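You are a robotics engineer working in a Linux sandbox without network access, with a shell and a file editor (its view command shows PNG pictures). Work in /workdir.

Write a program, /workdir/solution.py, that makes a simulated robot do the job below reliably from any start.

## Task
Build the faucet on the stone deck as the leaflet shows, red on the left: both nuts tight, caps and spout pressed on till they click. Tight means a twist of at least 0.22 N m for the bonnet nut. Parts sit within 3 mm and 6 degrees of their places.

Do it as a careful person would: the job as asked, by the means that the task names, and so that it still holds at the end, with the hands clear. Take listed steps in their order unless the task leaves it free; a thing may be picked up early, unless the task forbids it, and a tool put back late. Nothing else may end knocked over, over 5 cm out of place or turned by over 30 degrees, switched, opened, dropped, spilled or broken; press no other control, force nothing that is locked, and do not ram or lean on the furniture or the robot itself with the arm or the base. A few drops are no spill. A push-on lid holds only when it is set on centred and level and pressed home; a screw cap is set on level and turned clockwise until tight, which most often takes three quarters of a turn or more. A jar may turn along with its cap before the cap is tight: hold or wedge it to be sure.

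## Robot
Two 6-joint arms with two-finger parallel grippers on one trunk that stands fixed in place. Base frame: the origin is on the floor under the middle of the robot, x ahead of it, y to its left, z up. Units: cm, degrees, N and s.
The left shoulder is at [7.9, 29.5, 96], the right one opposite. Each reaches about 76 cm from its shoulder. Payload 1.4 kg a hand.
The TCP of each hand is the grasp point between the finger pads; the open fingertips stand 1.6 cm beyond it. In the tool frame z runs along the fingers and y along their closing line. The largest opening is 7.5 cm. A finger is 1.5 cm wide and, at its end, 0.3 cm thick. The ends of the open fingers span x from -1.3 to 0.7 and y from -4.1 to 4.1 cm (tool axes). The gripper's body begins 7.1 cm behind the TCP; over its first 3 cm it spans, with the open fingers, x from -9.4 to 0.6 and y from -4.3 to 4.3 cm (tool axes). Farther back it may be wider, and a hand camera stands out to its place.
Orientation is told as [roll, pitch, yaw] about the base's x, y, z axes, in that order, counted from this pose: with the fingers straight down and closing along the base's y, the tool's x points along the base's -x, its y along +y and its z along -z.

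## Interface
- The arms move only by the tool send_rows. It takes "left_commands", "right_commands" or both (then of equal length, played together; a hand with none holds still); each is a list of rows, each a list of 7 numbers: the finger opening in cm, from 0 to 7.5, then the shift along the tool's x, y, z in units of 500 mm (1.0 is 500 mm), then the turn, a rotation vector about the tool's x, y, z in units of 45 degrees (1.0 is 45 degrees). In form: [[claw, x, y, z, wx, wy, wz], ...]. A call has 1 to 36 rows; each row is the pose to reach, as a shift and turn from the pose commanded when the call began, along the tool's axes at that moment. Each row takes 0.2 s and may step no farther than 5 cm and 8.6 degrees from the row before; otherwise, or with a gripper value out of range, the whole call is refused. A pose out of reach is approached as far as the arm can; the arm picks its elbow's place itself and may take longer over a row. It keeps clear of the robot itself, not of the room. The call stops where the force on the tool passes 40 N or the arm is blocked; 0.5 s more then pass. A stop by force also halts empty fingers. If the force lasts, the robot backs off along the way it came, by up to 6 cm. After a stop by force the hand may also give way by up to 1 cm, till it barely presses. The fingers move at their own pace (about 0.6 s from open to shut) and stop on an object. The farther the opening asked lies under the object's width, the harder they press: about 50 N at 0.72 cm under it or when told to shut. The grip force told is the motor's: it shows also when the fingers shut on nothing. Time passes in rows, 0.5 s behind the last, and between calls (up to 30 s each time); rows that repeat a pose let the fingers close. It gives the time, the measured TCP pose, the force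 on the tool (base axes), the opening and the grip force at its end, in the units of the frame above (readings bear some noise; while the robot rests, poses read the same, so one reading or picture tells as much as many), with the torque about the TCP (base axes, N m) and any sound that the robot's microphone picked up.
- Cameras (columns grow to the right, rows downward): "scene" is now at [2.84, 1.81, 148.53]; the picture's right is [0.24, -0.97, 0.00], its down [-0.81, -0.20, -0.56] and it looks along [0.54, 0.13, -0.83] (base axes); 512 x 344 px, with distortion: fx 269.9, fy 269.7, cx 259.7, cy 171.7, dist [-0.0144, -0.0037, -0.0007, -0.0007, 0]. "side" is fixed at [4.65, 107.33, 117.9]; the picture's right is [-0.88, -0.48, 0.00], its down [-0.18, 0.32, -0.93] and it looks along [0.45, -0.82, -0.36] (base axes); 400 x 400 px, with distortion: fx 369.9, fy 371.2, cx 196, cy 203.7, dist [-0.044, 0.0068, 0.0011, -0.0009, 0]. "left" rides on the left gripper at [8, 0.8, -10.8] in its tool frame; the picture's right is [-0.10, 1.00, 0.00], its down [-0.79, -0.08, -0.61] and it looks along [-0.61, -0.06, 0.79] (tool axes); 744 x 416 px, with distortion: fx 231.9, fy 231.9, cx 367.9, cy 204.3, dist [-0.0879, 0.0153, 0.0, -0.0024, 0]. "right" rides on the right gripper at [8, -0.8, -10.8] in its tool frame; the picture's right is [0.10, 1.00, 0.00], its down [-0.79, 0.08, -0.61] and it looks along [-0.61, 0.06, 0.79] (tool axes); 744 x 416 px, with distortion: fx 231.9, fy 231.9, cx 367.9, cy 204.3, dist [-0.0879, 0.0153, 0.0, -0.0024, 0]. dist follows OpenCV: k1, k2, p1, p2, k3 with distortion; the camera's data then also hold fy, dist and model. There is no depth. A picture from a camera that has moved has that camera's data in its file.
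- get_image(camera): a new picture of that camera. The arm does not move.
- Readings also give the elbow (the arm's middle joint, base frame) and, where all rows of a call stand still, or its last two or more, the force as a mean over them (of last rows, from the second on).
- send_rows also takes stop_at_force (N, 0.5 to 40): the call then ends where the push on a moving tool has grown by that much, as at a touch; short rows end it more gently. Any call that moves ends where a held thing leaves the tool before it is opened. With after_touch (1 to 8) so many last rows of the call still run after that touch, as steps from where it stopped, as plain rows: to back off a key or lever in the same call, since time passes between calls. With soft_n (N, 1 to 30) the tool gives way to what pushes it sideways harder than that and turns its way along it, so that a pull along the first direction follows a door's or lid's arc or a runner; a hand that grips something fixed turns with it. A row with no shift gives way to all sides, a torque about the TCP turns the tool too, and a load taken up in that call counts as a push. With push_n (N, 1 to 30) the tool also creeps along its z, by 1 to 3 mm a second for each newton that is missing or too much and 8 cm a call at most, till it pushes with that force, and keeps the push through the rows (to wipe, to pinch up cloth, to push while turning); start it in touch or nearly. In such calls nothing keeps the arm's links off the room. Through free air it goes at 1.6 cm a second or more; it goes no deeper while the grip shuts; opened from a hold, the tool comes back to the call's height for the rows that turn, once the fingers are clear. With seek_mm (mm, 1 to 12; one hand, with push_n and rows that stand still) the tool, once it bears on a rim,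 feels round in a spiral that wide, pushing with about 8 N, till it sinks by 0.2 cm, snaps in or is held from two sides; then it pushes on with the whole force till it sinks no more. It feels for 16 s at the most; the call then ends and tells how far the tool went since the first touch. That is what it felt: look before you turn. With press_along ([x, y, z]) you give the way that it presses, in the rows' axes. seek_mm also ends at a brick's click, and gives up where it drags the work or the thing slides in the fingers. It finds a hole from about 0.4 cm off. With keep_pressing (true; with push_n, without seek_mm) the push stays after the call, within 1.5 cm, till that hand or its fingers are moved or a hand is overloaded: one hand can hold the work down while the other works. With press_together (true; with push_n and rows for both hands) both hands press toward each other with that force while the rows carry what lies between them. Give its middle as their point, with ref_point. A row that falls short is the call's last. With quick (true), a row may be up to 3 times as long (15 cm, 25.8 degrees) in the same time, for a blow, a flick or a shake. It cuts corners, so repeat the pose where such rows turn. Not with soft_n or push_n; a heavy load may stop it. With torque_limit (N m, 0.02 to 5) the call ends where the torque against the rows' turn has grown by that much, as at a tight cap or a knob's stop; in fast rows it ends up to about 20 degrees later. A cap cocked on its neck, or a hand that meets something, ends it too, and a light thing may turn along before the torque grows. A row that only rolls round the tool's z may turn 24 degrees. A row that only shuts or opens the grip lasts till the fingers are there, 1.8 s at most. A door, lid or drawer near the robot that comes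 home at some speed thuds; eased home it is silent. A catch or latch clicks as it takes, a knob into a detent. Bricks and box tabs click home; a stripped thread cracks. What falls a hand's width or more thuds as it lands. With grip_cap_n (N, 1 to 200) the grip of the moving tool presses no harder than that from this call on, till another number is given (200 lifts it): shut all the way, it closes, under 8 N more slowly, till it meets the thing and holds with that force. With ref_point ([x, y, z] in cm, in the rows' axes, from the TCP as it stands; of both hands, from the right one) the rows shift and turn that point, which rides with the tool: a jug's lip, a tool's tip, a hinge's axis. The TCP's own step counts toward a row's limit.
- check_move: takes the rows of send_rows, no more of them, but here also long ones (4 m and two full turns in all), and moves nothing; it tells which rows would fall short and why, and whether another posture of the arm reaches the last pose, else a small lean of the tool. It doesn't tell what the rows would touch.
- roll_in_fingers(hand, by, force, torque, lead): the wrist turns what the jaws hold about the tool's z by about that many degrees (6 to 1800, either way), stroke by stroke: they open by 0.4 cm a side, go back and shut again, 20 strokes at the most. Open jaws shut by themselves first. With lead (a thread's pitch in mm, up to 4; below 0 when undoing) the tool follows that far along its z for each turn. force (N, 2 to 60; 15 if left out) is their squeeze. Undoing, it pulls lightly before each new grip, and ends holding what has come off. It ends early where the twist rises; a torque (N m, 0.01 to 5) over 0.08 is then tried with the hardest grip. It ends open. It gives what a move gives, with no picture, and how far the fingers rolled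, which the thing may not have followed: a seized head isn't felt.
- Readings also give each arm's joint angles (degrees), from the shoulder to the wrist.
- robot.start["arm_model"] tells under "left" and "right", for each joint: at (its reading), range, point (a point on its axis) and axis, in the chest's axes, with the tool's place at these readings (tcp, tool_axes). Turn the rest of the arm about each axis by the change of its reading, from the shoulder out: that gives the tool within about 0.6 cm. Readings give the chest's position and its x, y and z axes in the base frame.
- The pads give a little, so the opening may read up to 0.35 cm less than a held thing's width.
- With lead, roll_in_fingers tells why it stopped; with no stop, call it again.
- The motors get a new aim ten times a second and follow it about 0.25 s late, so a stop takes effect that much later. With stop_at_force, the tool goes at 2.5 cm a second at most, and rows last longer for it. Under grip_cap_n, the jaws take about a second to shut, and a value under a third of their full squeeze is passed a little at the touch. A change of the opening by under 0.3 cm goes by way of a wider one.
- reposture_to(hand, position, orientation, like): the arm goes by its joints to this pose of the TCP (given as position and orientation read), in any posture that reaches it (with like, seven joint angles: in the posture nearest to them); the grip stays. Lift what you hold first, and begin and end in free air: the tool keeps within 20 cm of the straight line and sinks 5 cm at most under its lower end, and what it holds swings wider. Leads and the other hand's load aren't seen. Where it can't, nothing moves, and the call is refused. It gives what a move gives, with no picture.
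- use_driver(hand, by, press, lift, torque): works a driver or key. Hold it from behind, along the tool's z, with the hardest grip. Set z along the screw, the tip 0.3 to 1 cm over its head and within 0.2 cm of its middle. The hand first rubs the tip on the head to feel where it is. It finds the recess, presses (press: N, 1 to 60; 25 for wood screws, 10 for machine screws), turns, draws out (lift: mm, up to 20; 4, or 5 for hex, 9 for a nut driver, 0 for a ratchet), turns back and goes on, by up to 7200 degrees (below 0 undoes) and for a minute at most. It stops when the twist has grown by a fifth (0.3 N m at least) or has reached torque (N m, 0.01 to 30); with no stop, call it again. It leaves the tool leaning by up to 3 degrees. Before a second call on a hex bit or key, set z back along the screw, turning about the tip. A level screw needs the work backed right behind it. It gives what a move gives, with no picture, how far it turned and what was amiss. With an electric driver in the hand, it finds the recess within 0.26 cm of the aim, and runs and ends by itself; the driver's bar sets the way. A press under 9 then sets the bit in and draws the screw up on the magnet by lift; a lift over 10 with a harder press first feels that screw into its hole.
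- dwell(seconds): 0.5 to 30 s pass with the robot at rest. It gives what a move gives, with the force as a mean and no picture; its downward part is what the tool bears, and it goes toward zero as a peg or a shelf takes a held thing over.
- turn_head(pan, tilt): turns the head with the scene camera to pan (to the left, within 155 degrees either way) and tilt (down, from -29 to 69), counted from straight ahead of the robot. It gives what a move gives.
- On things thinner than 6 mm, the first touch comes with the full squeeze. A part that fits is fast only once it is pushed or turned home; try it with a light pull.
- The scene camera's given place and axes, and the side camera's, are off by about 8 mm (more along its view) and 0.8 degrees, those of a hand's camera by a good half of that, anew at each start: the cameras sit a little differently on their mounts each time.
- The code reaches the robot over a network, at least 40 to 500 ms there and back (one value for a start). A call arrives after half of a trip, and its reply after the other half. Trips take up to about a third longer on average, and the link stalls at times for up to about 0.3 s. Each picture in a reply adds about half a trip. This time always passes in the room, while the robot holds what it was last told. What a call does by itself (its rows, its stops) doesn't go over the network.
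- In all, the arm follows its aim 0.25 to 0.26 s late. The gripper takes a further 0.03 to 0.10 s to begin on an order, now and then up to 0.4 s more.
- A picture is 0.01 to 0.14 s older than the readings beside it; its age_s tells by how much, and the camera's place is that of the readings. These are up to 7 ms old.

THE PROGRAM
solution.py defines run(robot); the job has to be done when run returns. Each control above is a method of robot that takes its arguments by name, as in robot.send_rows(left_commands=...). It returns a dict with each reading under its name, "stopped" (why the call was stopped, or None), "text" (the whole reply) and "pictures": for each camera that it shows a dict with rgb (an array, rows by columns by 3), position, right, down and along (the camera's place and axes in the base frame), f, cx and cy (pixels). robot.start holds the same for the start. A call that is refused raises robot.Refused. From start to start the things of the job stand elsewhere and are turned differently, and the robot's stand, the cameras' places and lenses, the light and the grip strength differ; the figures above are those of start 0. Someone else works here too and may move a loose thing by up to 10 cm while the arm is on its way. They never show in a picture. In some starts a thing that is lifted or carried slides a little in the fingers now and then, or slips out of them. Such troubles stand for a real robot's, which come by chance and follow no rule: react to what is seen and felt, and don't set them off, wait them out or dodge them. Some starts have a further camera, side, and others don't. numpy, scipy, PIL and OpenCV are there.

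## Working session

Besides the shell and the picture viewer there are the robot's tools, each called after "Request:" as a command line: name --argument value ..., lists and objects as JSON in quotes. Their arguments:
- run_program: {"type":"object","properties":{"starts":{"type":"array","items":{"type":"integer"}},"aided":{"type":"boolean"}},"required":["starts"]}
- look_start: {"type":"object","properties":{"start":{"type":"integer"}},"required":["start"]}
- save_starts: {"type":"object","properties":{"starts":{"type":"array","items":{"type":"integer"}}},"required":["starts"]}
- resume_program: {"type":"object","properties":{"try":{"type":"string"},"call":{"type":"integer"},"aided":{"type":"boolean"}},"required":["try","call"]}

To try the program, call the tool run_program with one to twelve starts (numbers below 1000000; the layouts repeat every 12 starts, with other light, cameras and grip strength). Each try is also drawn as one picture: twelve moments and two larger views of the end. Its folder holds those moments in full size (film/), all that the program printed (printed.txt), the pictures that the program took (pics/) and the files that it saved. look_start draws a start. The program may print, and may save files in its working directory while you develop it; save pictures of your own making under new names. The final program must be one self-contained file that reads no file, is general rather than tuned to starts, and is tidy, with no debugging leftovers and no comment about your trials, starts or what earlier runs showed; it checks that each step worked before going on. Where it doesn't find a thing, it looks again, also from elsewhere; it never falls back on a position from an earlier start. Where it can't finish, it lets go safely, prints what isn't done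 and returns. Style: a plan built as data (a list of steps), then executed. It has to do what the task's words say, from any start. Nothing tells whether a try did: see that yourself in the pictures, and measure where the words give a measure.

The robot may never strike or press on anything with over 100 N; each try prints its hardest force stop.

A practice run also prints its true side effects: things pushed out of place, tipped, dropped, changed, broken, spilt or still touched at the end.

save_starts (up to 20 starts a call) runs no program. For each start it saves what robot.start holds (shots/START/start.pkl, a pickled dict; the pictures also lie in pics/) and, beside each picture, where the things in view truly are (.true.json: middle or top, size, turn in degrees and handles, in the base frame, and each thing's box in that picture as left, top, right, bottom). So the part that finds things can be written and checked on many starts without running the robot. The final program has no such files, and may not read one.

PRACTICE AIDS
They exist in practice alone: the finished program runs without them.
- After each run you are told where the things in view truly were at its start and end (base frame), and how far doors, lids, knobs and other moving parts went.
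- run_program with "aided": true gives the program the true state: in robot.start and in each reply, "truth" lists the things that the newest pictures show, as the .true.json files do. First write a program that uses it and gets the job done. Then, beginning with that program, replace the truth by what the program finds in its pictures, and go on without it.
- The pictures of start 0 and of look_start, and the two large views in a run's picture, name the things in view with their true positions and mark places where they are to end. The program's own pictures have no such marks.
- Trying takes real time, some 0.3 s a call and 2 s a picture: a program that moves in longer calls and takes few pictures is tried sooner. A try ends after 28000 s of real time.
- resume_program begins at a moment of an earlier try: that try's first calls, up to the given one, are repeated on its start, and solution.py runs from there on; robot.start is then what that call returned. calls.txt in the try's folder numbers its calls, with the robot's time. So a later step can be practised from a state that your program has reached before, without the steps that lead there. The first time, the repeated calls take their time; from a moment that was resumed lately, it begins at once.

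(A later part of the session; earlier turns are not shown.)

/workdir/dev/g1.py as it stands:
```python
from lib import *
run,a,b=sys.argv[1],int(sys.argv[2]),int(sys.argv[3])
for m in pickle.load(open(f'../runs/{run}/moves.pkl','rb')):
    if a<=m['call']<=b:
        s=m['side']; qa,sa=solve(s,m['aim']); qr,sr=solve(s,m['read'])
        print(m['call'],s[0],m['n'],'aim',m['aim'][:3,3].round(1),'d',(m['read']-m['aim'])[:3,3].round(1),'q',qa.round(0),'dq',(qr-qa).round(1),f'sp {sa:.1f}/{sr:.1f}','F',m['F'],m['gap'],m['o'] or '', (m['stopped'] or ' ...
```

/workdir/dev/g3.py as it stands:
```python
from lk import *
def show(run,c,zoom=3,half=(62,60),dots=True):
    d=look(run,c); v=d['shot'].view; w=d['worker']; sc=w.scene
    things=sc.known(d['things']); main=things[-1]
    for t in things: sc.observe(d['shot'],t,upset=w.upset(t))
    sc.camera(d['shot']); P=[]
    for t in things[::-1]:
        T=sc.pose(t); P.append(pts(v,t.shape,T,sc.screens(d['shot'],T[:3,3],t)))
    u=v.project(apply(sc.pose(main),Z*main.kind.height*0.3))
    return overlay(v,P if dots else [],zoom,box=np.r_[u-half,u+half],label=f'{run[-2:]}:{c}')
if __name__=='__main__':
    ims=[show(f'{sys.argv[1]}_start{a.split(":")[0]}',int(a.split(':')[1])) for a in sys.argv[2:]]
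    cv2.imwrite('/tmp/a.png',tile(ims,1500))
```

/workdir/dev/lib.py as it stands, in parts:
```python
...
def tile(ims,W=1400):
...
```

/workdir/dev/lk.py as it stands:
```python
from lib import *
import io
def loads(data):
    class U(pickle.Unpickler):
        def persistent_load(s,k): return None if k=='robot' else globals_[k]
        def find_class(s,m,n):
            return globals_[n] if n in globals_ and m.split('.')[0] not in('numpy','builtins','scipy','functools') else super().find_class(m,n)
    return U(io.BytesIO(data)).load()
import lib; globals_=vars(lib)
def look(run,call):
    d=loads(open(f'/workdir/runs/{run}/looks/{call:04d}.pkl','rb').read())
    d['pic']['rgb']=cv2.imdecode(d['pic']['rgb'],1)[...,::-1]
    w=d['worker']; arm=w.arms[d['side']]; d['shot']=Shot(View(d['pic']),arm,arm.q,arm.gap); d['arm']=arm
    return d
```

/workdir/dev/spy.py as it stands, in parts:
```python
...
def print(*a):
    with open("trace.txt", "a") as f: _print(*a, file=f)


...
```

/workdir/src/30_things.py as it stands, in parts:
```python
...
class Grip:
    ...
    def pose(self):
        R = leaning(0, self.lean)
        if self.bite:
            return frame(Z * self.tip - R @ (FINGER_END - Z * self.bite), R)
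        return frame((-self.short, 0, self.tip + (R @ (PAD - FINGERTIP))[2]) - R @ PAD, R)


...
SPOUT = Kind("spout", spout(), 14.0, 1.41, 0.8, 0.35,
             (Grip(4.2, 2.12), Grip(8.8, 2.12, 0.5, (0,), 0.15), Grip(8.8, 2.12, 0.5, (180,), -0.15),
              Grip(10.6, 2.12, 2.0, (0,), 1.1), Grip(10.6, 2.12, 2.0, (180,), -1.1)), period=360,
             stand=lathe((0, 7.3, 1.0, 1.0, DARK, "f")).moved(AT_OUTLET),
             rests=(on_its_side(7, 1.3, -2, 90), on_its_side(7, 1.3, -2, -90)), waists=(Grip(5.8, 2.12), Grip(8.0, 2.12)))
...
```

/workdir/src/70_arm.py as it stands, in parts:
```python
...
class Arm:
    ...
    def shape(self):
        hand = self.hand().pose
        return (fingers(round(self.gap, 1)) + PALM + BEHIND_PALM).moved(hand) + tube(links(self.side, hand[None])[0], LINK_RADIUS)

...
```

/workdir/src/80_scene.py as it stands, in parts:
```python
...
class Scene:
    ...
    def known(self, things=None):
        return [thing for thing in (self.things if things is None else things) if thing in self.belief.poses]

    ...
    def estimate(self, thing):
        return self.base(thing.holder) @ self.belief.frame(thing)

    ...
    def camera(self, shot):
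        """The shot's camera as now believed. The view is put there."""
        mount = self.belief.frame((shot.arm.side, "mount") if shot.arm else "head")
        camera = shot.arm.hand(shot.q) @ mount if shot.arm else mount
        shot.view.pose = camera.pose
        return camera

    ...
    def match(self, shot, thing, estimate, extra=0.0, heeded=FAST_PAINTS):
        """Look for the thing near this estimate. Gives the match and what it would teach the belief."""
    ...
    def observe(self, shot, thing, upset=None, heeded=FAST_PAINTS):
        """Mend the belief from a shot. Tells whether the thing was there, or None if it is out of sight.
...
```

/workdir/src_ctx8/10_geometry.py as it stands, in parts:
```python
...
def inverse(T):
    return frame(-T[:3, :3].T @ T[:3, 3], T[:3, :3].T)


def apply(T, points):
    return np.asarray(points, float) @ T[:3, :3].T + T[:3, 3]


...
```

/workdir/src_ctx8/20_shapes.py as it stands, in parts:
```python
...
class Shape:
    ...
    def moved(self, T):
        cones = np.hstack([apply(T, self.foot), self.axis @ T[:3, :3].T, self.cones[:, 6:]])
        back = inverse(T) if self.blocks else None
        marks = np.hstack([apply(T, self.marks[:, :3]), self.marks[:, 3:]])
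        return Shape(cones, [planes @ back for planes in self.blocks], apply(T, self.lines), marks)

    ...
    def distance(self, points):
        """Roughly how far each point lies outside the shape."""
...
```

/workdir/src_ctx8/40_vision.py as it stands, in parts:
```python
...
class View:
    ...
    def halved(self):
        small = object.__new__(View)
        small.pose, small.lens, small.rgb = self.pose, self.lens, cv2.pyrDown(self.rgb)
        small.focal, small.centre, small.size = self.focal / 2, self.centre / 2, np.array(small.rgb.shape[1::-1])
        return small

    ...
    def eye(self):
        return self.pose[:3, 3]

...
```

View /tmp/a.png

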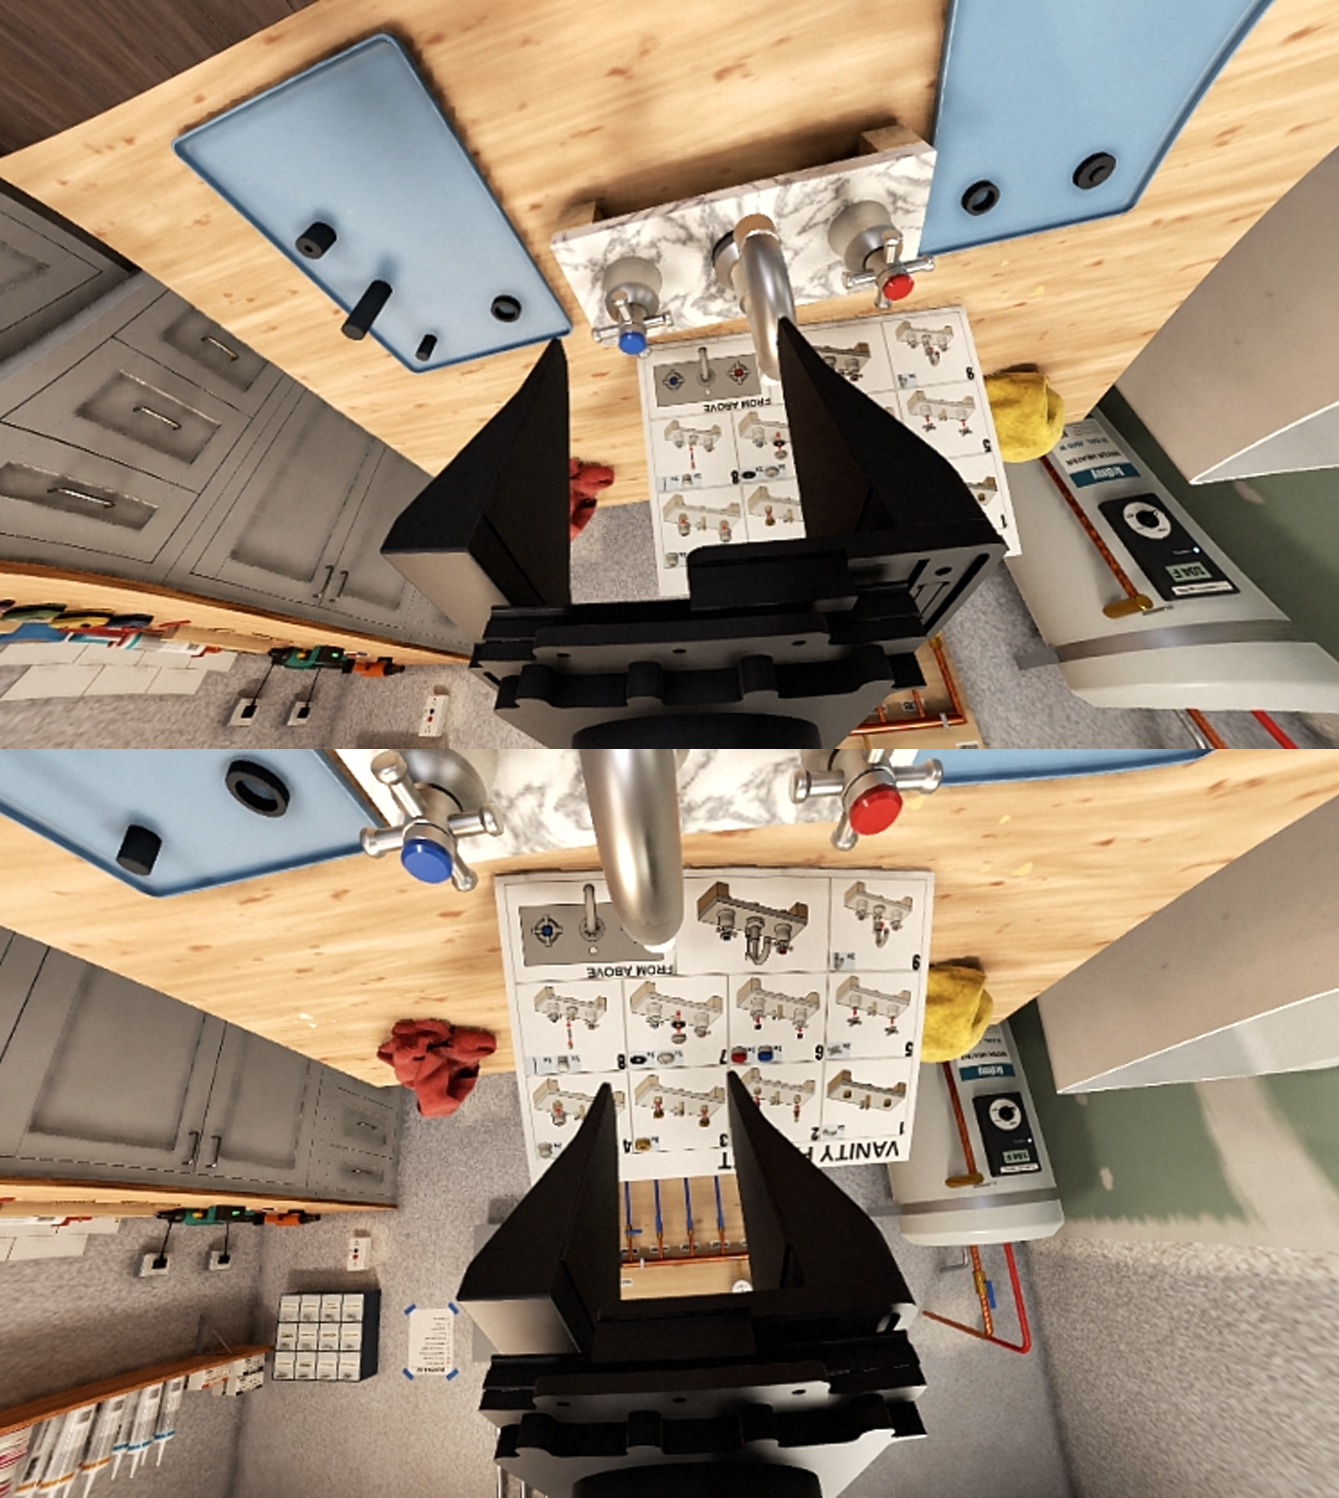

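```bash
cd /workdir/dev; cat > n4.py <<'E'
from g3 import *
ims=[show(f'{sys.argv[1]}_start{a.split(":")[0]}',int(a.split(':')[1]),zoom=3,half=(110,105)) for a in sys.argv[2:]]
cv2.imwrite('/tmp/a.png',tile(ims,1400))
E
python3 n4.py 022 4:136 4:138 4:152 4:166
```

```text
(no output)
```

View /tmp/a.png

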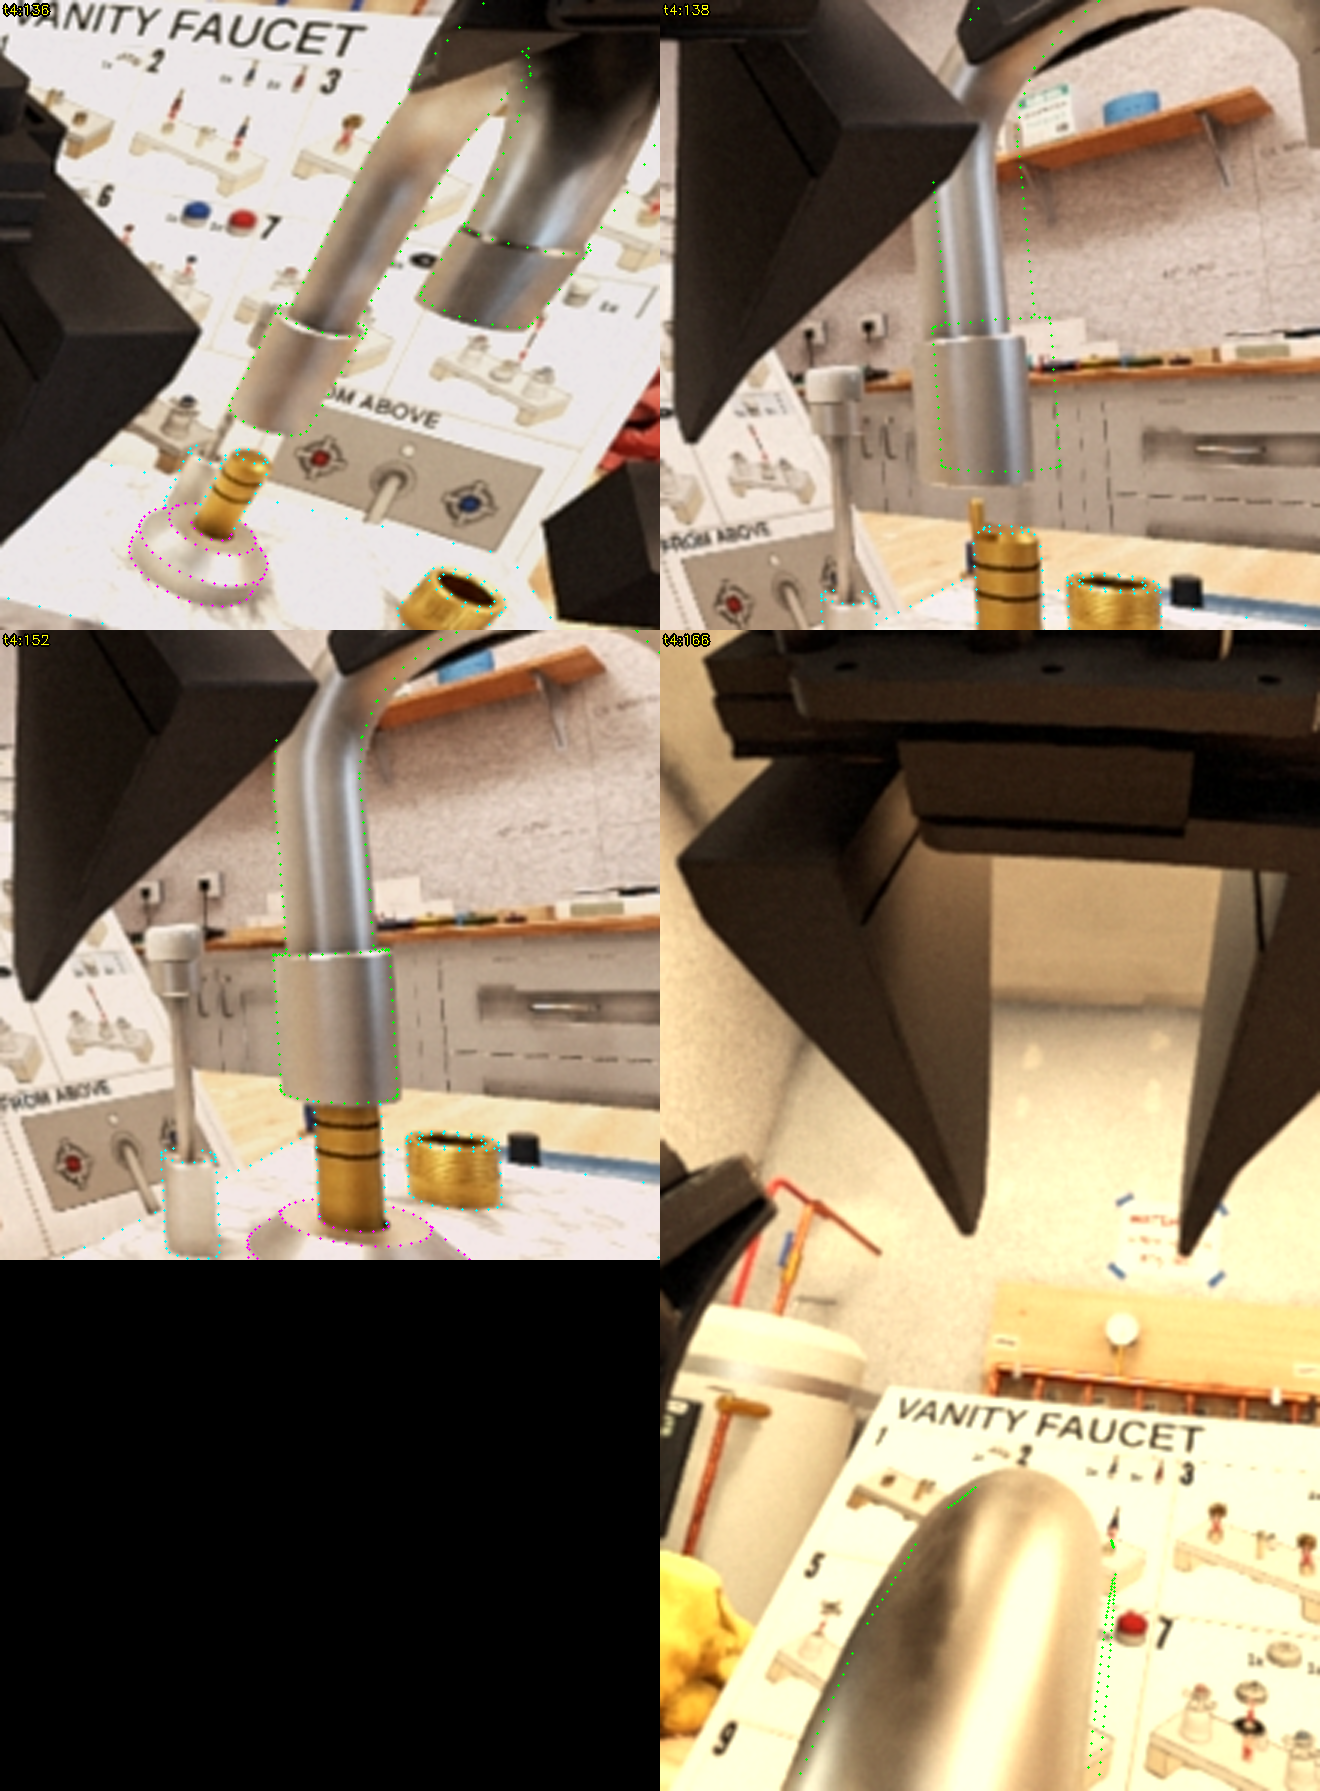

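```bash
cd /workdir/dev; python3 g1.py 022_start11 240 246; grep -n "^24[2-5]\| 24[2-5] " ../runs/022_start11/calls.txt | head; sed -n '/STEP 27/,/STEP 28/p' ../runs/022_start11/trace.txt | cut -c1-200; sed -n '/STEP 33/,/STEP 34/p' ../runs/022_start3/trace.txt | cut -c1-200 | head -24
```

```text
240 r 2 aim [ 64.4 -21.7  86.2] d [-0.1 -0.1 -0.1] q [ 11.  42. 105. -38. 101.   3.] dq [-0.1 -0.2 -0.   1.   0.   0.3] sp 15.6/15.6 F [-5.8 -1.2  3.3] 3.89  
241 r 2 aim [ 64.4 -21.8  86. ] d [-0.1 -0.1  0.1] q [ 11.  42. 106. -39. 101.   3.] dq [-0.1 -0.4 -0.1  1.2  0.1  0.4] sp 15.7/15.7 F [-0.3  0.4  4. ] 3.89  
242 r 1 aim [ 64.4 -21.8  86. ] d [-0.1 -0.   0.1] q [ 11.  42. 106. -39. 101.   3.] dq [-0.  -0.4 -0.   0.9  0.1  0.3] sp 15.7/15.7 F [-1.3 -0.2  4.3] 2.16 {'grip_cap_n': 200.0} 
243 r 7 aim [ 64.3 -21.8  89.9] d [ 0.1 -0.  -0.2] q [ 11.  36. 104. -31. 101.   4.] dq [-0.   0.4  0.2 -1.  -0.  -0. ] sp 15.2/15.3 F [ 2.7  0.2 -3.3] 0.0  
244 r 1 aim [ 64.3 -21.8  89.9] d [ 0.1 -0.1 -0.3] q [ 11.  36. 104. -31. 101.   4.] dq [-0.1  0.4  0.2 -1.   0.   0. ] sp 15.2/15.3 F [ 1.2  0.9 -1.3] 3.89  
245 r 8 aim [ 64.3 -21.9  95.6] d [ 0.1 -0.  -0.3] q [ 11.  30. 100. -20. 101.   4.] dq [-0.1  0.4  0.3 -0.8 -0.1 -0. ] sp 13.9/14.0 F [ 1.2  0.4 -4.9] 3.89  
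246 r 19 aim [ 58.8 -30.2  94.1] d [0.1 0.  0.2] q [ 0. 47. 48. 59. 91. -0.] dq [ 0.1 -0.6  0.7 -0.8  0.3  0.3] sp 2.2/2.3 F [-9.4  0.3 -3.4] 7.51  
242:242 547.8 s send_rows
243:243 550.0 s send_rows
244:244 551.7 s send_rows
245:245 554.1 s send_rows
STEP 27 fit low base shank call 33 t 105.2 cpu 120
  drag low base at [74.48 53.36 73.91] Hook(side='left', lean=55, roll=90, aside=-14) [-2.63 -9.48  0.  ]
    look[35] t:T.94 g:T.92 lb:T.65 err [-0.15  0.17 -0.18] tilt 0/1
    look[37] lb:T.80 err [-0.08  0.2  -0.22] tilt 0/1
    crept in 4, miss [0.03 0.03 0.36]
    press[42] 2  F [-6.6 -2.3  6.2] gap 0.0 foot 
  searched[45] low base: truth [([77.0, 44.3, 75.1], 0)] (array([74.58, 46.07, 73.94]), '', 'err [-0.6   0.12  0.14] tilt 0/0')
  drag low base at [74.58 46.07 73.94] Hook(side='left', lean=55, roll=90, aside=-7) [-2.96 -1.19  0.  ]
    look[51] t:T.97 lb:T.73 err [-0.27  0.19 -0.05] tilt 0/1
    look[53] lb:T.82 err [-0.15  0.22 -0.12] tilt 0/1
    crept in 4, miss [ 0.   -0.03 -0.01]
    press[58] 2  F [-13.   -2.6   5.6] gap 0.0 foot 
  searched[61] low base: truth [([75.9, 43.8, 75.1], 0)] (array([73.59, 45.47, 73.93]), '', 'err [-0.53  0.06  0.11] tilt 0/1')
  approach low base at [73.59 45.47 73.93] left lean 52 tip 0.6 off -8 spare 1.1
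    look[68] t:T.50/.51 lb:T.86 err [-0.34 -0.02 -0.06] tilt 0/1
    look[70] lb:T.38/.42 err [-0.21  0.04 -0.13] tilt 0/1
fit low base shank: the left arm would be stretched too far
  drag low base at [73.94 45.44 73.7 ] Hook(side='left', lean=55, roll=-90, aside=14) [-2.19 -5.46  0.  ]
    look[75] d:F.07/.07 t:T.80 lb:T.80 err [-0.12  0.02 -0.17] tilt 0/1
    look[77] lb:T.87 err [-0.09  0.02 -0.19] tilt 0/1
    crept in 3, miss [-0.   -0.05 -0.08]
    press[81] 2  F [-9.8 -1.7  5.5] gap 0.0 foot 
  searched[84] low base: truth [([75.9, 40.8, 75.1], 0)] (array([73.89, 42.5 , 73.87]), '', 'err [-0.34  0.11  0.03] tilt 0/0')
  approach low base at [73.89 42.5  73.87] left lean 52 tip 0.72 off 12 spare 0.9
    look[90] d:F.18/.21 t:T.58/.62 lb:T.86 err [-0.2   0.09 -0.06] tilt 0/1
    look[92] lb:T.83 err [-0.09  0.12 -0.12] tilt 0/1
fit low base shank: the left arm would be stretched too far
  drag low base at [74.14 42.52 73.72] Hook(side='left', lean=55, roll=-90, aside=14) [-2.35 -2.35  0.  ]
    look[99] d:F.05/.06 t:T.83 lb:T.73 err [-0.06  0.14 -0.11] tilt 0/1
    look[101] lb:T.84 err [-0.04  0.13 -0.12] tilt 0/1
    crept in 4, miss [0.02 0.04 0.05]
    press[106] 2  F [-9.1 -1.   5.4] gap 0.0 foot 
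  searched[109] low base: truth [([75.4, 40.2, 75.1], 0)] (array([73.46, 42.09, 73.81]), '', 'err [-0.27  0.3  -0.04] tilt 0/0')
  approach low base at [73.46 42.09 73.81] left lean 52 tip 0.6 off 6 spare 2.0
    look[115] t:T.64 lb:T.85 err [-0.16  0.22 -0.14] tilt 0/1
    look[117] lb:T.43/.43 err [-0.11  0.22 -0.18] tilt 0/1
    crept in 7, miss [0.27 0.02 0.38]
    shut gap 5.13 force 59.5
    look[127] lb:T.45/.46 err [-0.3   0.21  0.14] tilt 1/2 deckpos [17.17 25.83] foot -3.6
  insert left lean 52 tip 0.6 off -9 spare 19.3
    look[130] d:T.80 lb:T.48/.49 err [-0.22  0.21  0.03] tilt 2/3 deckpos [-1.11  0.14] foot 8.2
    look[132] d:T.80 lb:T.48/.48 err [-0.18  0.16  0.01] tilt 1/2 deckpos [-1.2  -0.06] foot 6.9
    crept in 3, miss [-0.03  0.04 -0.04]
    look[136] d:T.79 lb:T.44/.44 err [-0.09  0.11 -0.01] tilt 1/2 deckpos [-0.79 -0.24] foot 6.2
    crept in 1, miss [-0.01 -0.06 -0.04]
    press[138] 6  F [-5.3  1.4  7.1] gap 5.1 foot [-0.8   0.01  5.45]
    [139] the left tool went since the first touch: [0.01, 0.06, -0.26] | stopped in row 5 (left hand): it sank and bears again, or is held from two sides; the commanded pose is now the measured one
    press[139] 8 {'seek_mm': 4} F [-2.1  1.4  6.2] gap 5.1 foot [-0.77  0.03  5.27]
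    look[144] d:T.75/.75 lb:T.32 err [ 0.02 -0.04 -0.03] tilt 0/1 deckpos [-1.    0.05] foot -0.0
STEP 28 press_home low base shank call 144 t 380.4 cpu 161
STEP 33 fit spout shank call 128 t 274.4 cpu 60
  approach spout at [ 60.23 -12.35  74.26] left lean 71 tip 10.6 off 37 spare 3.3
    look[132] s:T.44/.57 err [-1.56  0.38 -0.11] tilt 0/1 yawerr -4
    look[134] s:F.24/.21 err [-1.56  0.38 -0.11] tilt 0/1 yawerr -4
fit spout shank: the spout is not where it was
  searched[136] spout: truth [([58.1, -12.3, 81.4], 0)] (array([ 60.78, -11.97,  74.26]), '', 'err [ 0.05  0.13 -0.09] tilt 0/1 yawerr -0')
  approach spout at [ 60.78 -11.97  74.26] left lean 78 tip 10.6 off 42 spare 3.0
    look[144] s:T.53/.54 err [-0.02  0.13 -0.08] tilt 0/1 yawerr 0
    look[146] s:F.31/.36 err [-0.02  0.13 -0.08] tilt 0/1 yawerr 0
fit spout shank: the spout is not where it was
  searched[148] spout: truth [([58.1, -12.3, 81.4], 0)] (array([ 60.72, -11.94,  74.23]), '', 'err [ 0.06  0.19 -0.12] tilt 0/1 yawerr -0')
  approach spout at [ 60.72 -11.94  74.23] left lean 78 tip 10.6 off 42 spare 3.0
    look[156] s:T.53/.52 err [ 0.    0.17 -0.11] tilt 0/1 yawerr 1
    look[158] s:F.32/.30 err [ 0.    0.17 -0.11] tilt 0/1 yawerr 1
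fit spout shank: the spout is not where it was
  searched[160] spout: truth [([58.1, -12.3, 81.4], 0)] (array([ 59.29, -17.24,  74.41]), '', 'err [-0.69 -2.58  0.08] tilt 0/1 yawerr -37')
  approach spout at [ 59.29 -17.24  74.41] left lean 71 tip 10.6 off 8 spare 4.9
    look[168] s:F.16/.19 err [-0.69 -2.58  0.08] tilt 0/1 yawerr -37
fit spout shank: the spout is not where it was
  searched[170] spout: truth [([58.1, -12.3, 81.4], 0)] (array([ 60.24, -10.33,  74.46]), '', 'err [-0.21  0.94  0.1 ] tilt 0/1 yawerr 12')
  approach spout at [ 60.24 -10.33  74.46] right lean 78 tip 10.6 off -4 spare 20.3
    look[177] d:T.47 s:F.25/.17 err [-0.19  0.92  0.12] tilt 0/1 yawerr 12
fit spout shank: the spout is not where it was
  searched[179] spout: truth [([58.1, -12.3, 81.4], 0)] (array([ 56.13, -20.14,  73.98]), '', 'err [-2.22 -4.06 -0.3 ] tilt 0/1 yawerr -68')
```

```bash
cd /workdir/dev; cat lib.py | head -50; python3 n4.py 022 3:132 3:144 3:146 4:123
```

```text
import glob, pickle, json, time, sys, os
os.environ['OPENBLAS_NUM_THREADS']='1'
def _load(upto):
    for f in sorted(glob.glob('/workdir/src/*.py')):
        if int(os.path.basename(f)[:2])<=upto: exec(compile(open(f).read(),f,'exec'),globals())
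_load(99)
np.set_printoptions(precision=2,suppress=True,linewidth=200)
def overlay(view,ptsets,zoom=4,pad=10,box=None,flip=True,label=None):
    allp=np.vstack(ptsets) if len(ptsets) else None
    if box is None: box=np.r_[allp.min(0)-pad,allp.max(0)+pad]
    x0,y0,x1,y1=[int(v) for v in box]; w,h=view.size
    x0,y0,x1,y1=max(x0,0),max(y0,0),min(x1,w),min(y1,h)
    im=cv2.resize(np.clip(view.exposed()[y0:y1,x0:x1,::-1],0,255).astype(np.uint8),None,fx=zoom,fy=zoom,interpolation=cv2.INTER_CUBIC)
    for P,col in zip(ptsets,[(0,255,0),(255,0,255),(255,255,0),(0,0,255)]*9):
        for u,v in P: cv2.circle(im,(int(round((u-x0+.5)*zoom-.5)),int(round((v-y0+.5)*zoom-.5))),1 if zoom>=3 else 0,col,-1)
    if flip: im=im[::-1,::-1].copy()
    if label: cv2.putText(im,label,(3,14),0,0.45,(0,0,0),3); cv2.putText(im,label,(3,14),0,0.45,(0,255,255),1)
    return im
def pts(view,shape,T,others=None,gap=3.0): return view.project(Sketch(view,shape.moved(T),others or Shape(),gap).points)
def tile(ims,W=1400):
    rows=[];row=[];w=0
    for im in ims:
        if row and w+im.shape[1]>W: rows.append(row);row=[];w=0
        row.append(im);w+=im.shape[1]
    rows.append(row); out=[]
    W=max(sum(i.shape[1] for i in r) for r in rows)
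    for r in rows:
        h=max(i.shape[0] for i in r); x=np.hstack([np.pad(i,((0,h-i.shape[0]),(0,0),(0,0))) for i in r]); out.append(np.pad(x,((0,0),(0,W-x.shape[1]),(0,0))))
    return np.vstack(out)
```

View /tmp/a.png

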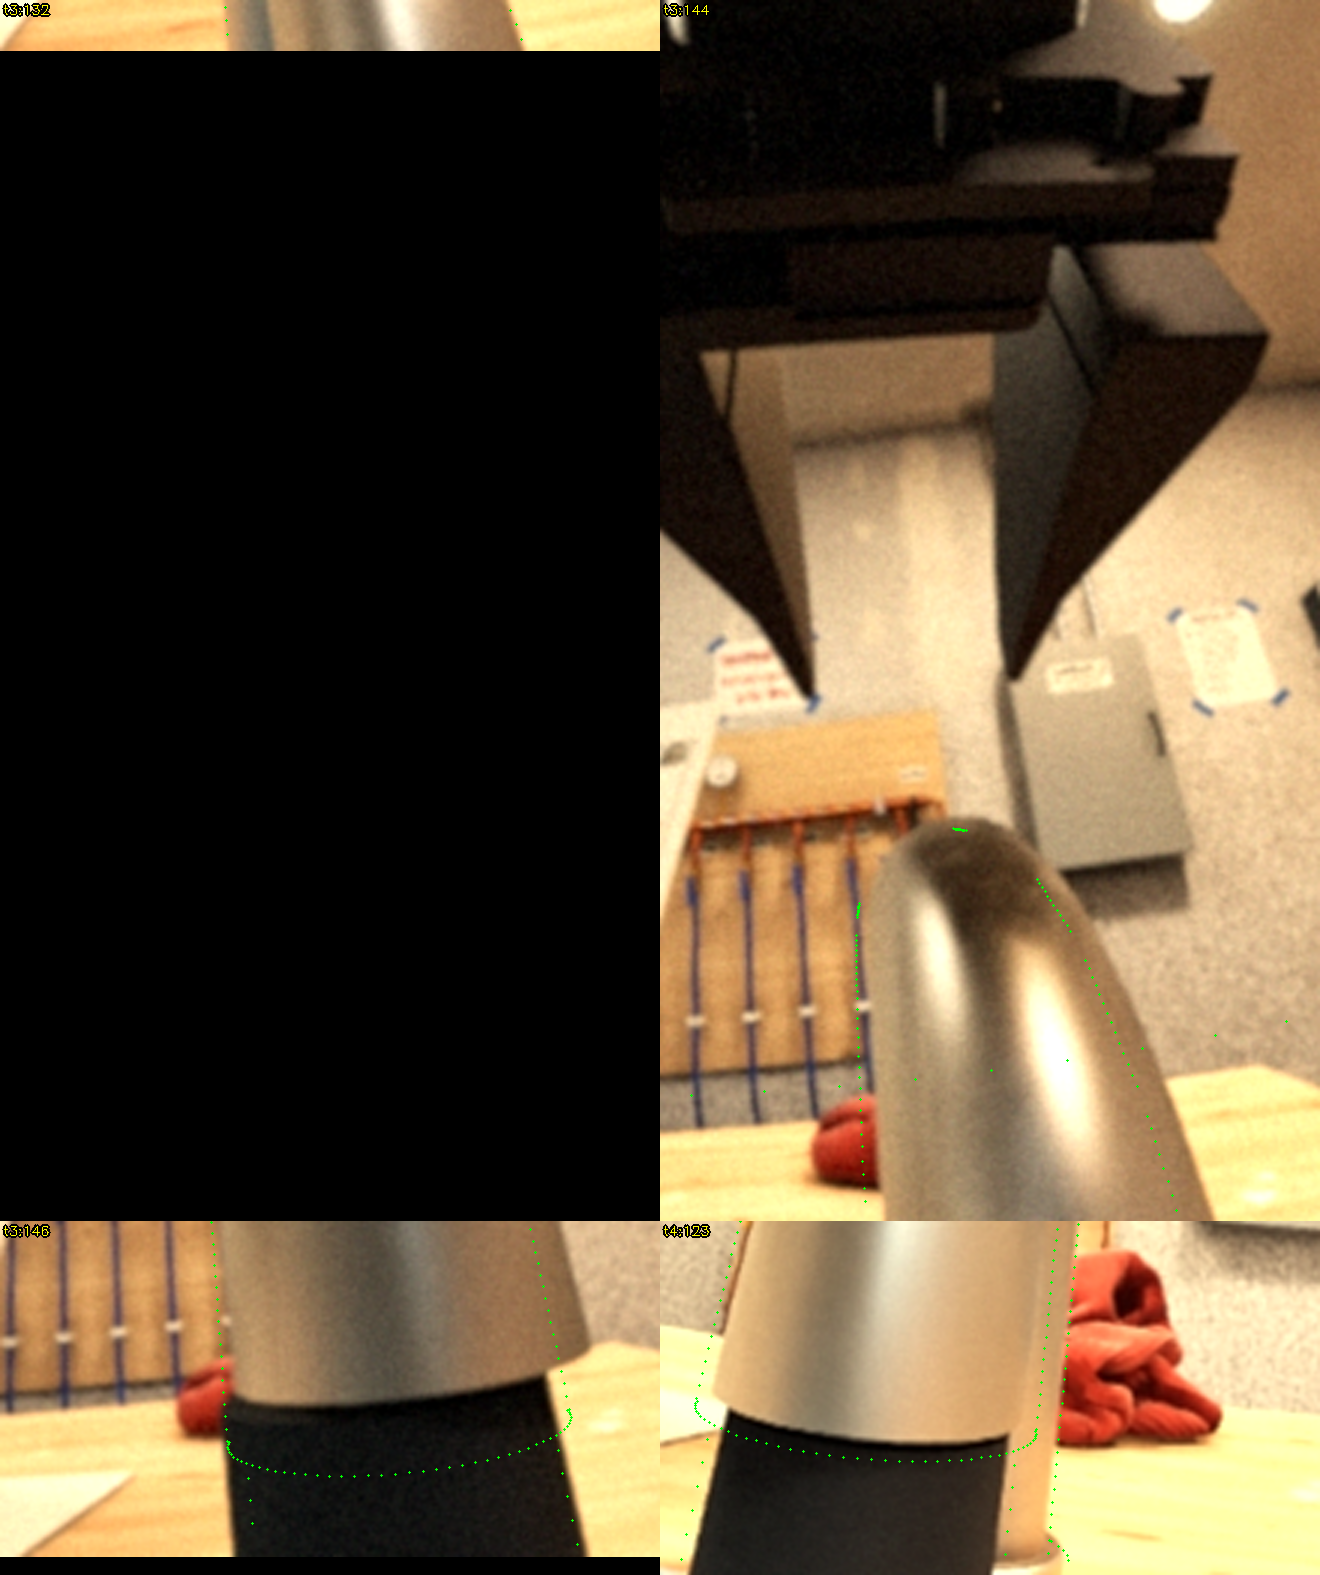

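```bash
cd /workdir/dev; cat > n5.py <<'E'
from lk import *
import lib
def truth_err(d,w,th,pose):
    sc=w.scene; c=apply(pose,(-4.05,0,7))
    t=[t for t in d['truth'] or [] if t['name']=='gooseneck spout']
    if not t or not hasattr(w,'true_deck'): return np.zeros(3)+np.nan
    G=w.true_deck@inverse(sc.pose(sc.deck)); return apply(G,c)-t[0]['centre']
for run in sys.argv[1:]:
  for f in sorted(glob.glob(f'/workdir/runs/{run}/looks/*.pkl')):
    raw=loads(open(f,'rb').read())
    if not raw['things'] or raw['things'][-1].kind is not SPOUT: continue
    d=look(run,int(f[-8:-4])); w=d['worker']; sc=w.scene; th=d['things'][-1]; shot=d['shot']
    if not sc.known([th]): continue
    for t in sc.known(d['things'][:-1]): sc.observe(shot,t)
    sc.camera(shot); v=shot.view; near=th.shape.moved(sc.pose(th)).distance(v.eye[None])[0]
    s=f"{run[1:3]}:{run[9:]}:{f[-8:-4]} {'held' if isinstance(th.holder,Arm) else 'fit ' if th.holder else 'free'} {'own' if th.holder is d['arm'] else '   '} {near:4.1f} e0 {truth_err(d,w,th,sc.pose(th)).round(1)}"
    for lvl in range(3):
        m,_=sc.match(shot,th,sc.estimate(th)); s+=f" | {m.score:.2f} {truth_err(d,w,th,m.pose).round(1)}"
        shot.view=shot.view.halved()
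    print(s)
E
python3 n5.py 022_start3 022_start4 022_start11 021_start7 021_start24 021_start17 | cut -c1-170 | awk 'NR<=64'
```

```text
22:3:0132 free      6.5 e0 [-0.6  0.1 -0.1] | 0.44 [-1.1  0.3 -0.1] | 0.56 [-1.5  0.2 -0.1] | 0.45 [-0.3  0.4 -0.3]
22:3:0134 free      5.0 e0 [-1.6  0.4 -0.1] | 0.24 [-1.1  0.1 -0.3] | 0.29 [-1.   0.1 -0.3] | 0.33 [-1.4  0.2 -0.3]
22:3:0144 free      5.1 e0 [ 0.   0.1 -0.1] | 0.53 [-0.3  0.2 -0.2] | 0.55 [-0.3  0.1 -0.2] | 0.45 [-0.3  0.1 -0.2]
22:3:0146 free      4.3 e0 [-0.   0.1 -0.1] | 0.31 [-0.4  0.1  0.1] | 0.41 [-0.4  0.1  0.2] | 0.38 [-0.3  0.1  0.1]
22:3:0156 free      5.1 e0 [ 0.1  0.2 -0.1] | 0.53 [-0.3  0.2 -0.2] | 0.53 [-0.3  0.1 -0.2] | 0.43 [-0.2  0.1 -0.2]
22:3:0158 free      4.4 e0 [ 0.   0.2 -0.1] | 0.32 [-0.2  0.2 -0.2] | 0.38 [-0.1  0.1  0.1] | 0.40 [-0.4  0.1  0.1]
22:3:0168 free      6.3 e0 [-0.7 -2.6  0.1] | 0.16 [-0.8 -3.   0.1] | 0.19 [-0.9 -2.8  0. ] | 0.12 [-0.5 -2.5  0. ]
22:3:0177 free      5.2 e0 [-0.2  0.9  0.1] | 0.25 [0.1 1.  0.1] | 0.38 [-0.   0.8 -0.2] | 0.35 [-0.1  0.7  0.1]
22:3:0186 free      6.6 e0 [-2.2 -4.1 -0.3] | 0.09 [-2.5 -4.  -0. ] | 0.16 [-2.5 -3.9  0.4] | 0.16 [-2.1 -4.  -0.3]
22:3:0196 free     17.2 e0 [-6.4  3.6 -0. ] | 0.60 [-6.3  3.5 -0. ] | 0.61 [-6.4  3.5  0. ] | 0.58 [-6.5  3.5  0. ]
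22:3:0198 free     14.3 e0 [-6.4  3.6 -0. ] | 0.60 [-6.3  3.8  0.1] | 0.61 [-6.3  3.6  0.2] | 0.62 [-6.3  3.6  0.2]
22:4:0121 free      4.9 e0 [ 0.1 -0.   0.1] | 0.48 [-0.2 -0.1 -0.2] | 0.50 [0.1 0.  0.1] | 0.41 [0.1 0.  0.2]
22:4:0123 free      4.1 e0 [ 0.1 -0.1  0.1] | 0.35 [0.9 0.1 0.1] | 0.30 [ 0.3 -0.1  0.2] | 0.27 [ 0.4 -0.1  0.1]
22:4:0130 held own  4.1 e0 [ 0.3 -0.1  0.5] | 0.27 [-0.1 -0.2  0.5] | 0.28 [-0.1 -0.2  0.5] | 0.25 [-0.1 -0.2  0.5]
22:4:0132 held own  4.1 e0 [-0.5  0.   0.7] | 0.28 [-0.7 -0.1  0.6] | 0.33 [-0.2  0.   0.5] | 0.25 [-0.2 -0.1  0.6]
22:4:0136 held     22.6 e0 [-0.5  0.   0.8] | 0.37 [-0.6  0.2  0.3] | 0.37 [-0.3  0.1  0.2] | 0.35 [-0.5  0.2  0.4]
22:4:0138 held     20.8 e0 [-0.6  0.1  0.5] | 0.23 [-0.4  1.1  0.1] | 0.20 [-0.4  1.   0.1] | 0.23 [0.  0.4 0.4]
22:4:0140 held     21.0 e0 [-0.4  0.1  0.4] | 0.28 [-0.   0.4  0.1] | 0.26 [-0.3  0.9  0. ] | 0.28 [ 0.2 -0.2  0.2]
22:4:0142 held     20.8 e0 [-0.4  0.   0.5] | 0.27 [-0.2  0.9  0.1] | 0.25 [-0.3  0.8  0.1] | 0.23 [-0.   0.2  0.6]
22:4:0144 held     20.7 e0 [-0.5  0.1  0.4] | 0.29 [-0.1  0.5  0.1] | 0.27 [-0.3  0.8  0.1] | 0.27 [ 0.1 -0.1  0.1]
22:4:0146 held     20.9 e0 [-0.1  0.2  0.4] | 0.28 [-0.2  0.9  0.1] | 0.27 [0.  0.2 0.1] | 0.25 [ 0.2 -0.3  0.6]
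22:4:0148 held     20.7 e0 [-0.1  0.1  0.3] | 0.33 [-0.2  0.7  0.1] | 0.30 [-0.3  0.7  0.1] | 0.28 [ 0.1 -0.3  0.1]
22:4:0150 held     20.7 e0 [-0.   0.1  0.2] | 0.33 [0.  0.1 0.1] | 0.31 [ 0.1 -0.1  0.2] | 0.28 [ 0.1 -0.   0.1]
22:4:0152 held     20.8 e0 [ 0.3 -0.   0.1] | 0.35 [ 0.2 -0.   0.1] | 0.31 [ 0.2 -0.1  0.1] | 0.28 [ 0.2 -0.1  0.1]
22:4:0154 held     20.7 e0 [0.2 0.  0. ] | 0.34 [0.1 0.1 0.1] | 0.31 [ 0.2 -0.1  0.1] | 0.28 [ 0.2 -0.1  0.1]
22:4:0156 held     20.7 e0 [ 0.2  0.1 -0. ] | 0.33 [ 0.1  0.3 -0. ] | 0.31 [ 0.2 -0.1  0.1] | 0.28 [ 0.2 -0.1  0. ]
22:4:0158 held     20.6 e0 [ 0.1  0.1 -0. ] | 0.35 [0.1 0.  0. ] | 0.32 [ 0.2 -0.   0. ] | 0.29 [ 0.1  0.1 -0. ]
22:4:0160 held     20.6 e0 [ 0.2  0.1 -0. ] | 0.35 [ 0.2 -0.1  0. ] | 0.30 [ 0.2 -0.   0. ] | 0.26 [0.2 0.  0. ]
22:4:0162 held     20.6 e0 [-0.1  0.2  0.2] | 0.33 [-0.   0.3  0.1] | 0.29 [0.1 0.1 0.1] | 0.27 [0.1 0.  0. ]
22:4:0166 fit       5.1 e0 [0.3 0.1 1.5] | 0.37 [-0.  -0.1 -0. ] | 0.39 [-0.1  0.1 -0.1] | 0.39 [0.3 0.  0.1]
22:4:0170 fit      12.0 e0 [0.2 0.1 0. ] | 0.55 [ 0.1 -0.1  0. ] | 0.51 [ 0.3 -0.1  0.1] | 0.41 [0.2 0.  0.1]
22:4:0172 fit       7.5 e0 [ 0.1 -0.  -0. ] | 0.52 [-0.2 -0.  -0. ] | 0.48 [ 0.1 -0.   0. ] | 0.43 [-0.  -0.1 -0.1]
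22:4:0193 fit       9.1 e0 [ 0.3 -0.1  0.7] | 0.53 [-0.   0.   0.1] | 0.48 [0.2 0.  0.2] | 0.37 [0.3 0.  0.3]
22:4:0195 fit      11.2 e0 [-0.1  0.   0.3] | 0.59 [-0.1  0.1  0.1] | 0.53 [-0.   0.   0.1] | 0.43 [-0.1  0.   0.2]
22:4:0197 fit       7.3 e0 [-0.1  0.   0.2] | 0.50 [-0.1  0.1 -0.1] | 0.49 [-0.   0.1 -0.1] | 0.41 [-0.   0.  -0.1]
22:4:0218 fit       9.4 e0 [ 0.3 -0.   0.7] | 0.52 [-0.   0.1  0.1] | 0.51 [0. 0. 0.] | 0.38 [0.4 0.  0.4]
22:4:0220 fit      11.6 e0 [-0.1  0.   0.3] | 0.55 [-0.   0.1  0.1] | 0.47 [0.1 0.1 0.1] | 0.00 [-0.1  0.   0.3]
22:4:0222 fit       7.3 e0 [-0.1  0.   0.2] | 0.50 [-0.1  0.2 -0.1] | 0.45 [-0.   0.1 -0.1] | 0.43 [ 0.1  0.1 -0.1]
22:4:0243 fit       9.5 e0 [0.3 0.  0.7] | 0.52 [0.1 0.1 0.2] | 0.44 [0.3 0.1 0.2] | 0.38 [0.4 0.1 0.5]
22:4:0245 fit      11.8 e0 [0.  0.1 0.4] | 0.59 [0.1 0.1 0.1] | 0.50 [0.3 0.1 0.2] | 0.00 [0.  0.1 0.4]
22:4:0247 fit       7.3 e0 [-0.   0.1  0.3] | 0.51 [-0.1  0.2 -0. ] | 0.47 [0.  0.1 0.1] | 0.44 [ 0.   0.2 -0. ]
22:4:0268 fit       9.6 e0 [ 0.3 -0.1  0.7] | 0.53 [-0.   0.1  0. ] | 0.49 [0.1 0.  0.1] | 0.32 [0.4 0.  0.4]
22:4:0270 fit      11.6 e0 [-0.1  0.   0.3] | 0.59 [0.  0.1 0. ] | 0.55 [ 0.1  0.  -0. ] | 0.00 [-0.1  0.   0.3]
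22:4:0272 fit       7.4 e0 [-0.1  0.1  0.2] | 0.51 [-0.1  0.2 -0.1] | 0.48 [-0.   0.2 -0.1] | 0.41 [ 0.   0.1 -0.1]
22:4:0293 fit       9.5 e0 [ 0.3 -0.   0.7] | 0.52 [0.2 0.1 0.2] | 0.40 [0.4 0.  0.4] | 0.32 [0.4 0.  0.4]
22:4:0295 fit      11.9 e0 [0.1 0.1 0.4] | 0.60 [0.1 0.1 0. ] | 0.56 [0.2 0.1 0. ] | 0.00 [0.1 0.1 0.4]
22:4:0297 fit       7.2 e0 [-0.   0.1  0.3] | 0.50 [-0.1  0.2  0. ] | 0.49 [0.1 0.1 0.2] | 0.44 [0.1 0.1 0.1]
22:4:0318 fit       9.4 e0 [0.3 0.1 0.7] | 0.53 [0.2 0.1 0.3] | 0.47 [0.3 0.1 0.3] | 0.40 [0.4 0.1 0.5]
22:4:0320 fit      11.9 e0 [0.1 0.1 0.5] | 0.60 [0.1 0.1 0. ] | 0.54 [0.3 0.1 0. ] | 0.40 [0.2 0.1 0.3]
22:4:0322 fit       7.3 e0 [-0.   0.1  0.3] | 0.49 [-0.1  0.1 -0. ] | 0.49 [-0.1  0.1  0. ] | 0.44 [0. 0. 0.]
22:4:0343 fit       9.5 e0 [ 0.3 -0.   0.7] | 0.51 [0.1 0.1 0.1] | 0.50 [ 0.1  0.  -0. ] | 0.34 [0.5 0.1 0.6]
22:11:0235 free      7.1 e0 [ 0.   0.1 -0. ] | 0.59 [ 0.2  0.2 -0.3] | 0.59 [ 0.2  0.2 -0.3] | 0.51 [ 0.2  0.2 -0.3]
22:11:0237 free      5.5 e0 [ 0.1  0.1 -0.1] | 0.42 [ 0.1  0.1 -0.6] | 0.40 [ 0.2  0.1 -0.2] | 0.37 [ 0.2  0.1 -0.6]
21:7:0650 free      6.8 e0 [0.2 0.1 0. ] | 0.59 [ 0.3  0.  -0.1] | 0.55 [ 0.3 -0.  -0.1] | 0.47 [ 0.3  0.  -0.1]
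21:7:0652 free      5.3 e0 [0.2 0.1 0. ] | 0.37 [ 0.2 -0.   0. ] | 0.35 [ 0.1 -0.  -0.3] | 0.27 [ 0.  -0.   0.1]
21:7:0659 held own  5.1 e0 [0.2 0.1 0.4] | 0.42 [ 0.1 -0.   0.4] | 0.37 [ 0.1 -0.   0.5] | 0.32 [ 0.2 -0.   0.4]
21:7:0663 held own  5.0 e0 [-0.  -0.3  0.1] | 0.37 [-0.1 -0.3  0.1] | 0.36 [-0.1 -0.3  0.1] | 0.30 [-0.  -0.3  0.1]
21:7:0665 held own  5.0 e0 [-0.2 -0.3  0.1] | 0.41 [-0.2 -0.3  0.1] | 0.40 [-0.2 -0.3  0.1] | 0.34 [-0.1 -0.3  0.1]
21:7:0672 held own  5.0 e0 [-0.2 -0.3  0.3] | 0.39 [-0.2 -0.3  0.3] | 0.38 [-0.1 -0.3  0.3] | 0.36 [-0.1 -0.3  0.3]
21:7:0683 fit       5.1 e0 [ 0.1 -0.1  0. ] | 0.57 [-0.2 -0.1 -0.4] | 0.53 [-0.2 -0.  -0.4] | 0.49 [-0.1 -0.  -0.4]
21:24:0667 free      6.5 e0 [ 0.4 -0.1 -0. ] | 0.63 [-0.  -0.1 -0.2] | 0.58 [-0.  -0.1 -0.2] | 0.52 [ 0.2 -0.1 -0.1]
21:24:0669 free      5.3 e0 [ 0.4 -0.1 -0. ] | 0.38 [-0.1  0.  -0.4] | 0.35 [-0.   0.  -0.4] | 0.36 [ 0. -0.  0.]
21:24:0676 held own  5.0 e0 [ 0.3 -0.1  0.2] | 0.28 [ 0.2 -0.1  0.5] | 0.34 [-0.  -0.1  0.6] | 0.28 [ 0.  -0.1  0.6]
21:24:0680 held own  5.0 e0 [0.  0.1 0. ] | 0.41 [0.5 0.1 0.1] | 0.41 [-0.2  0.1  0.1] | 0.35 [-0.2  0.1  0.1]
```

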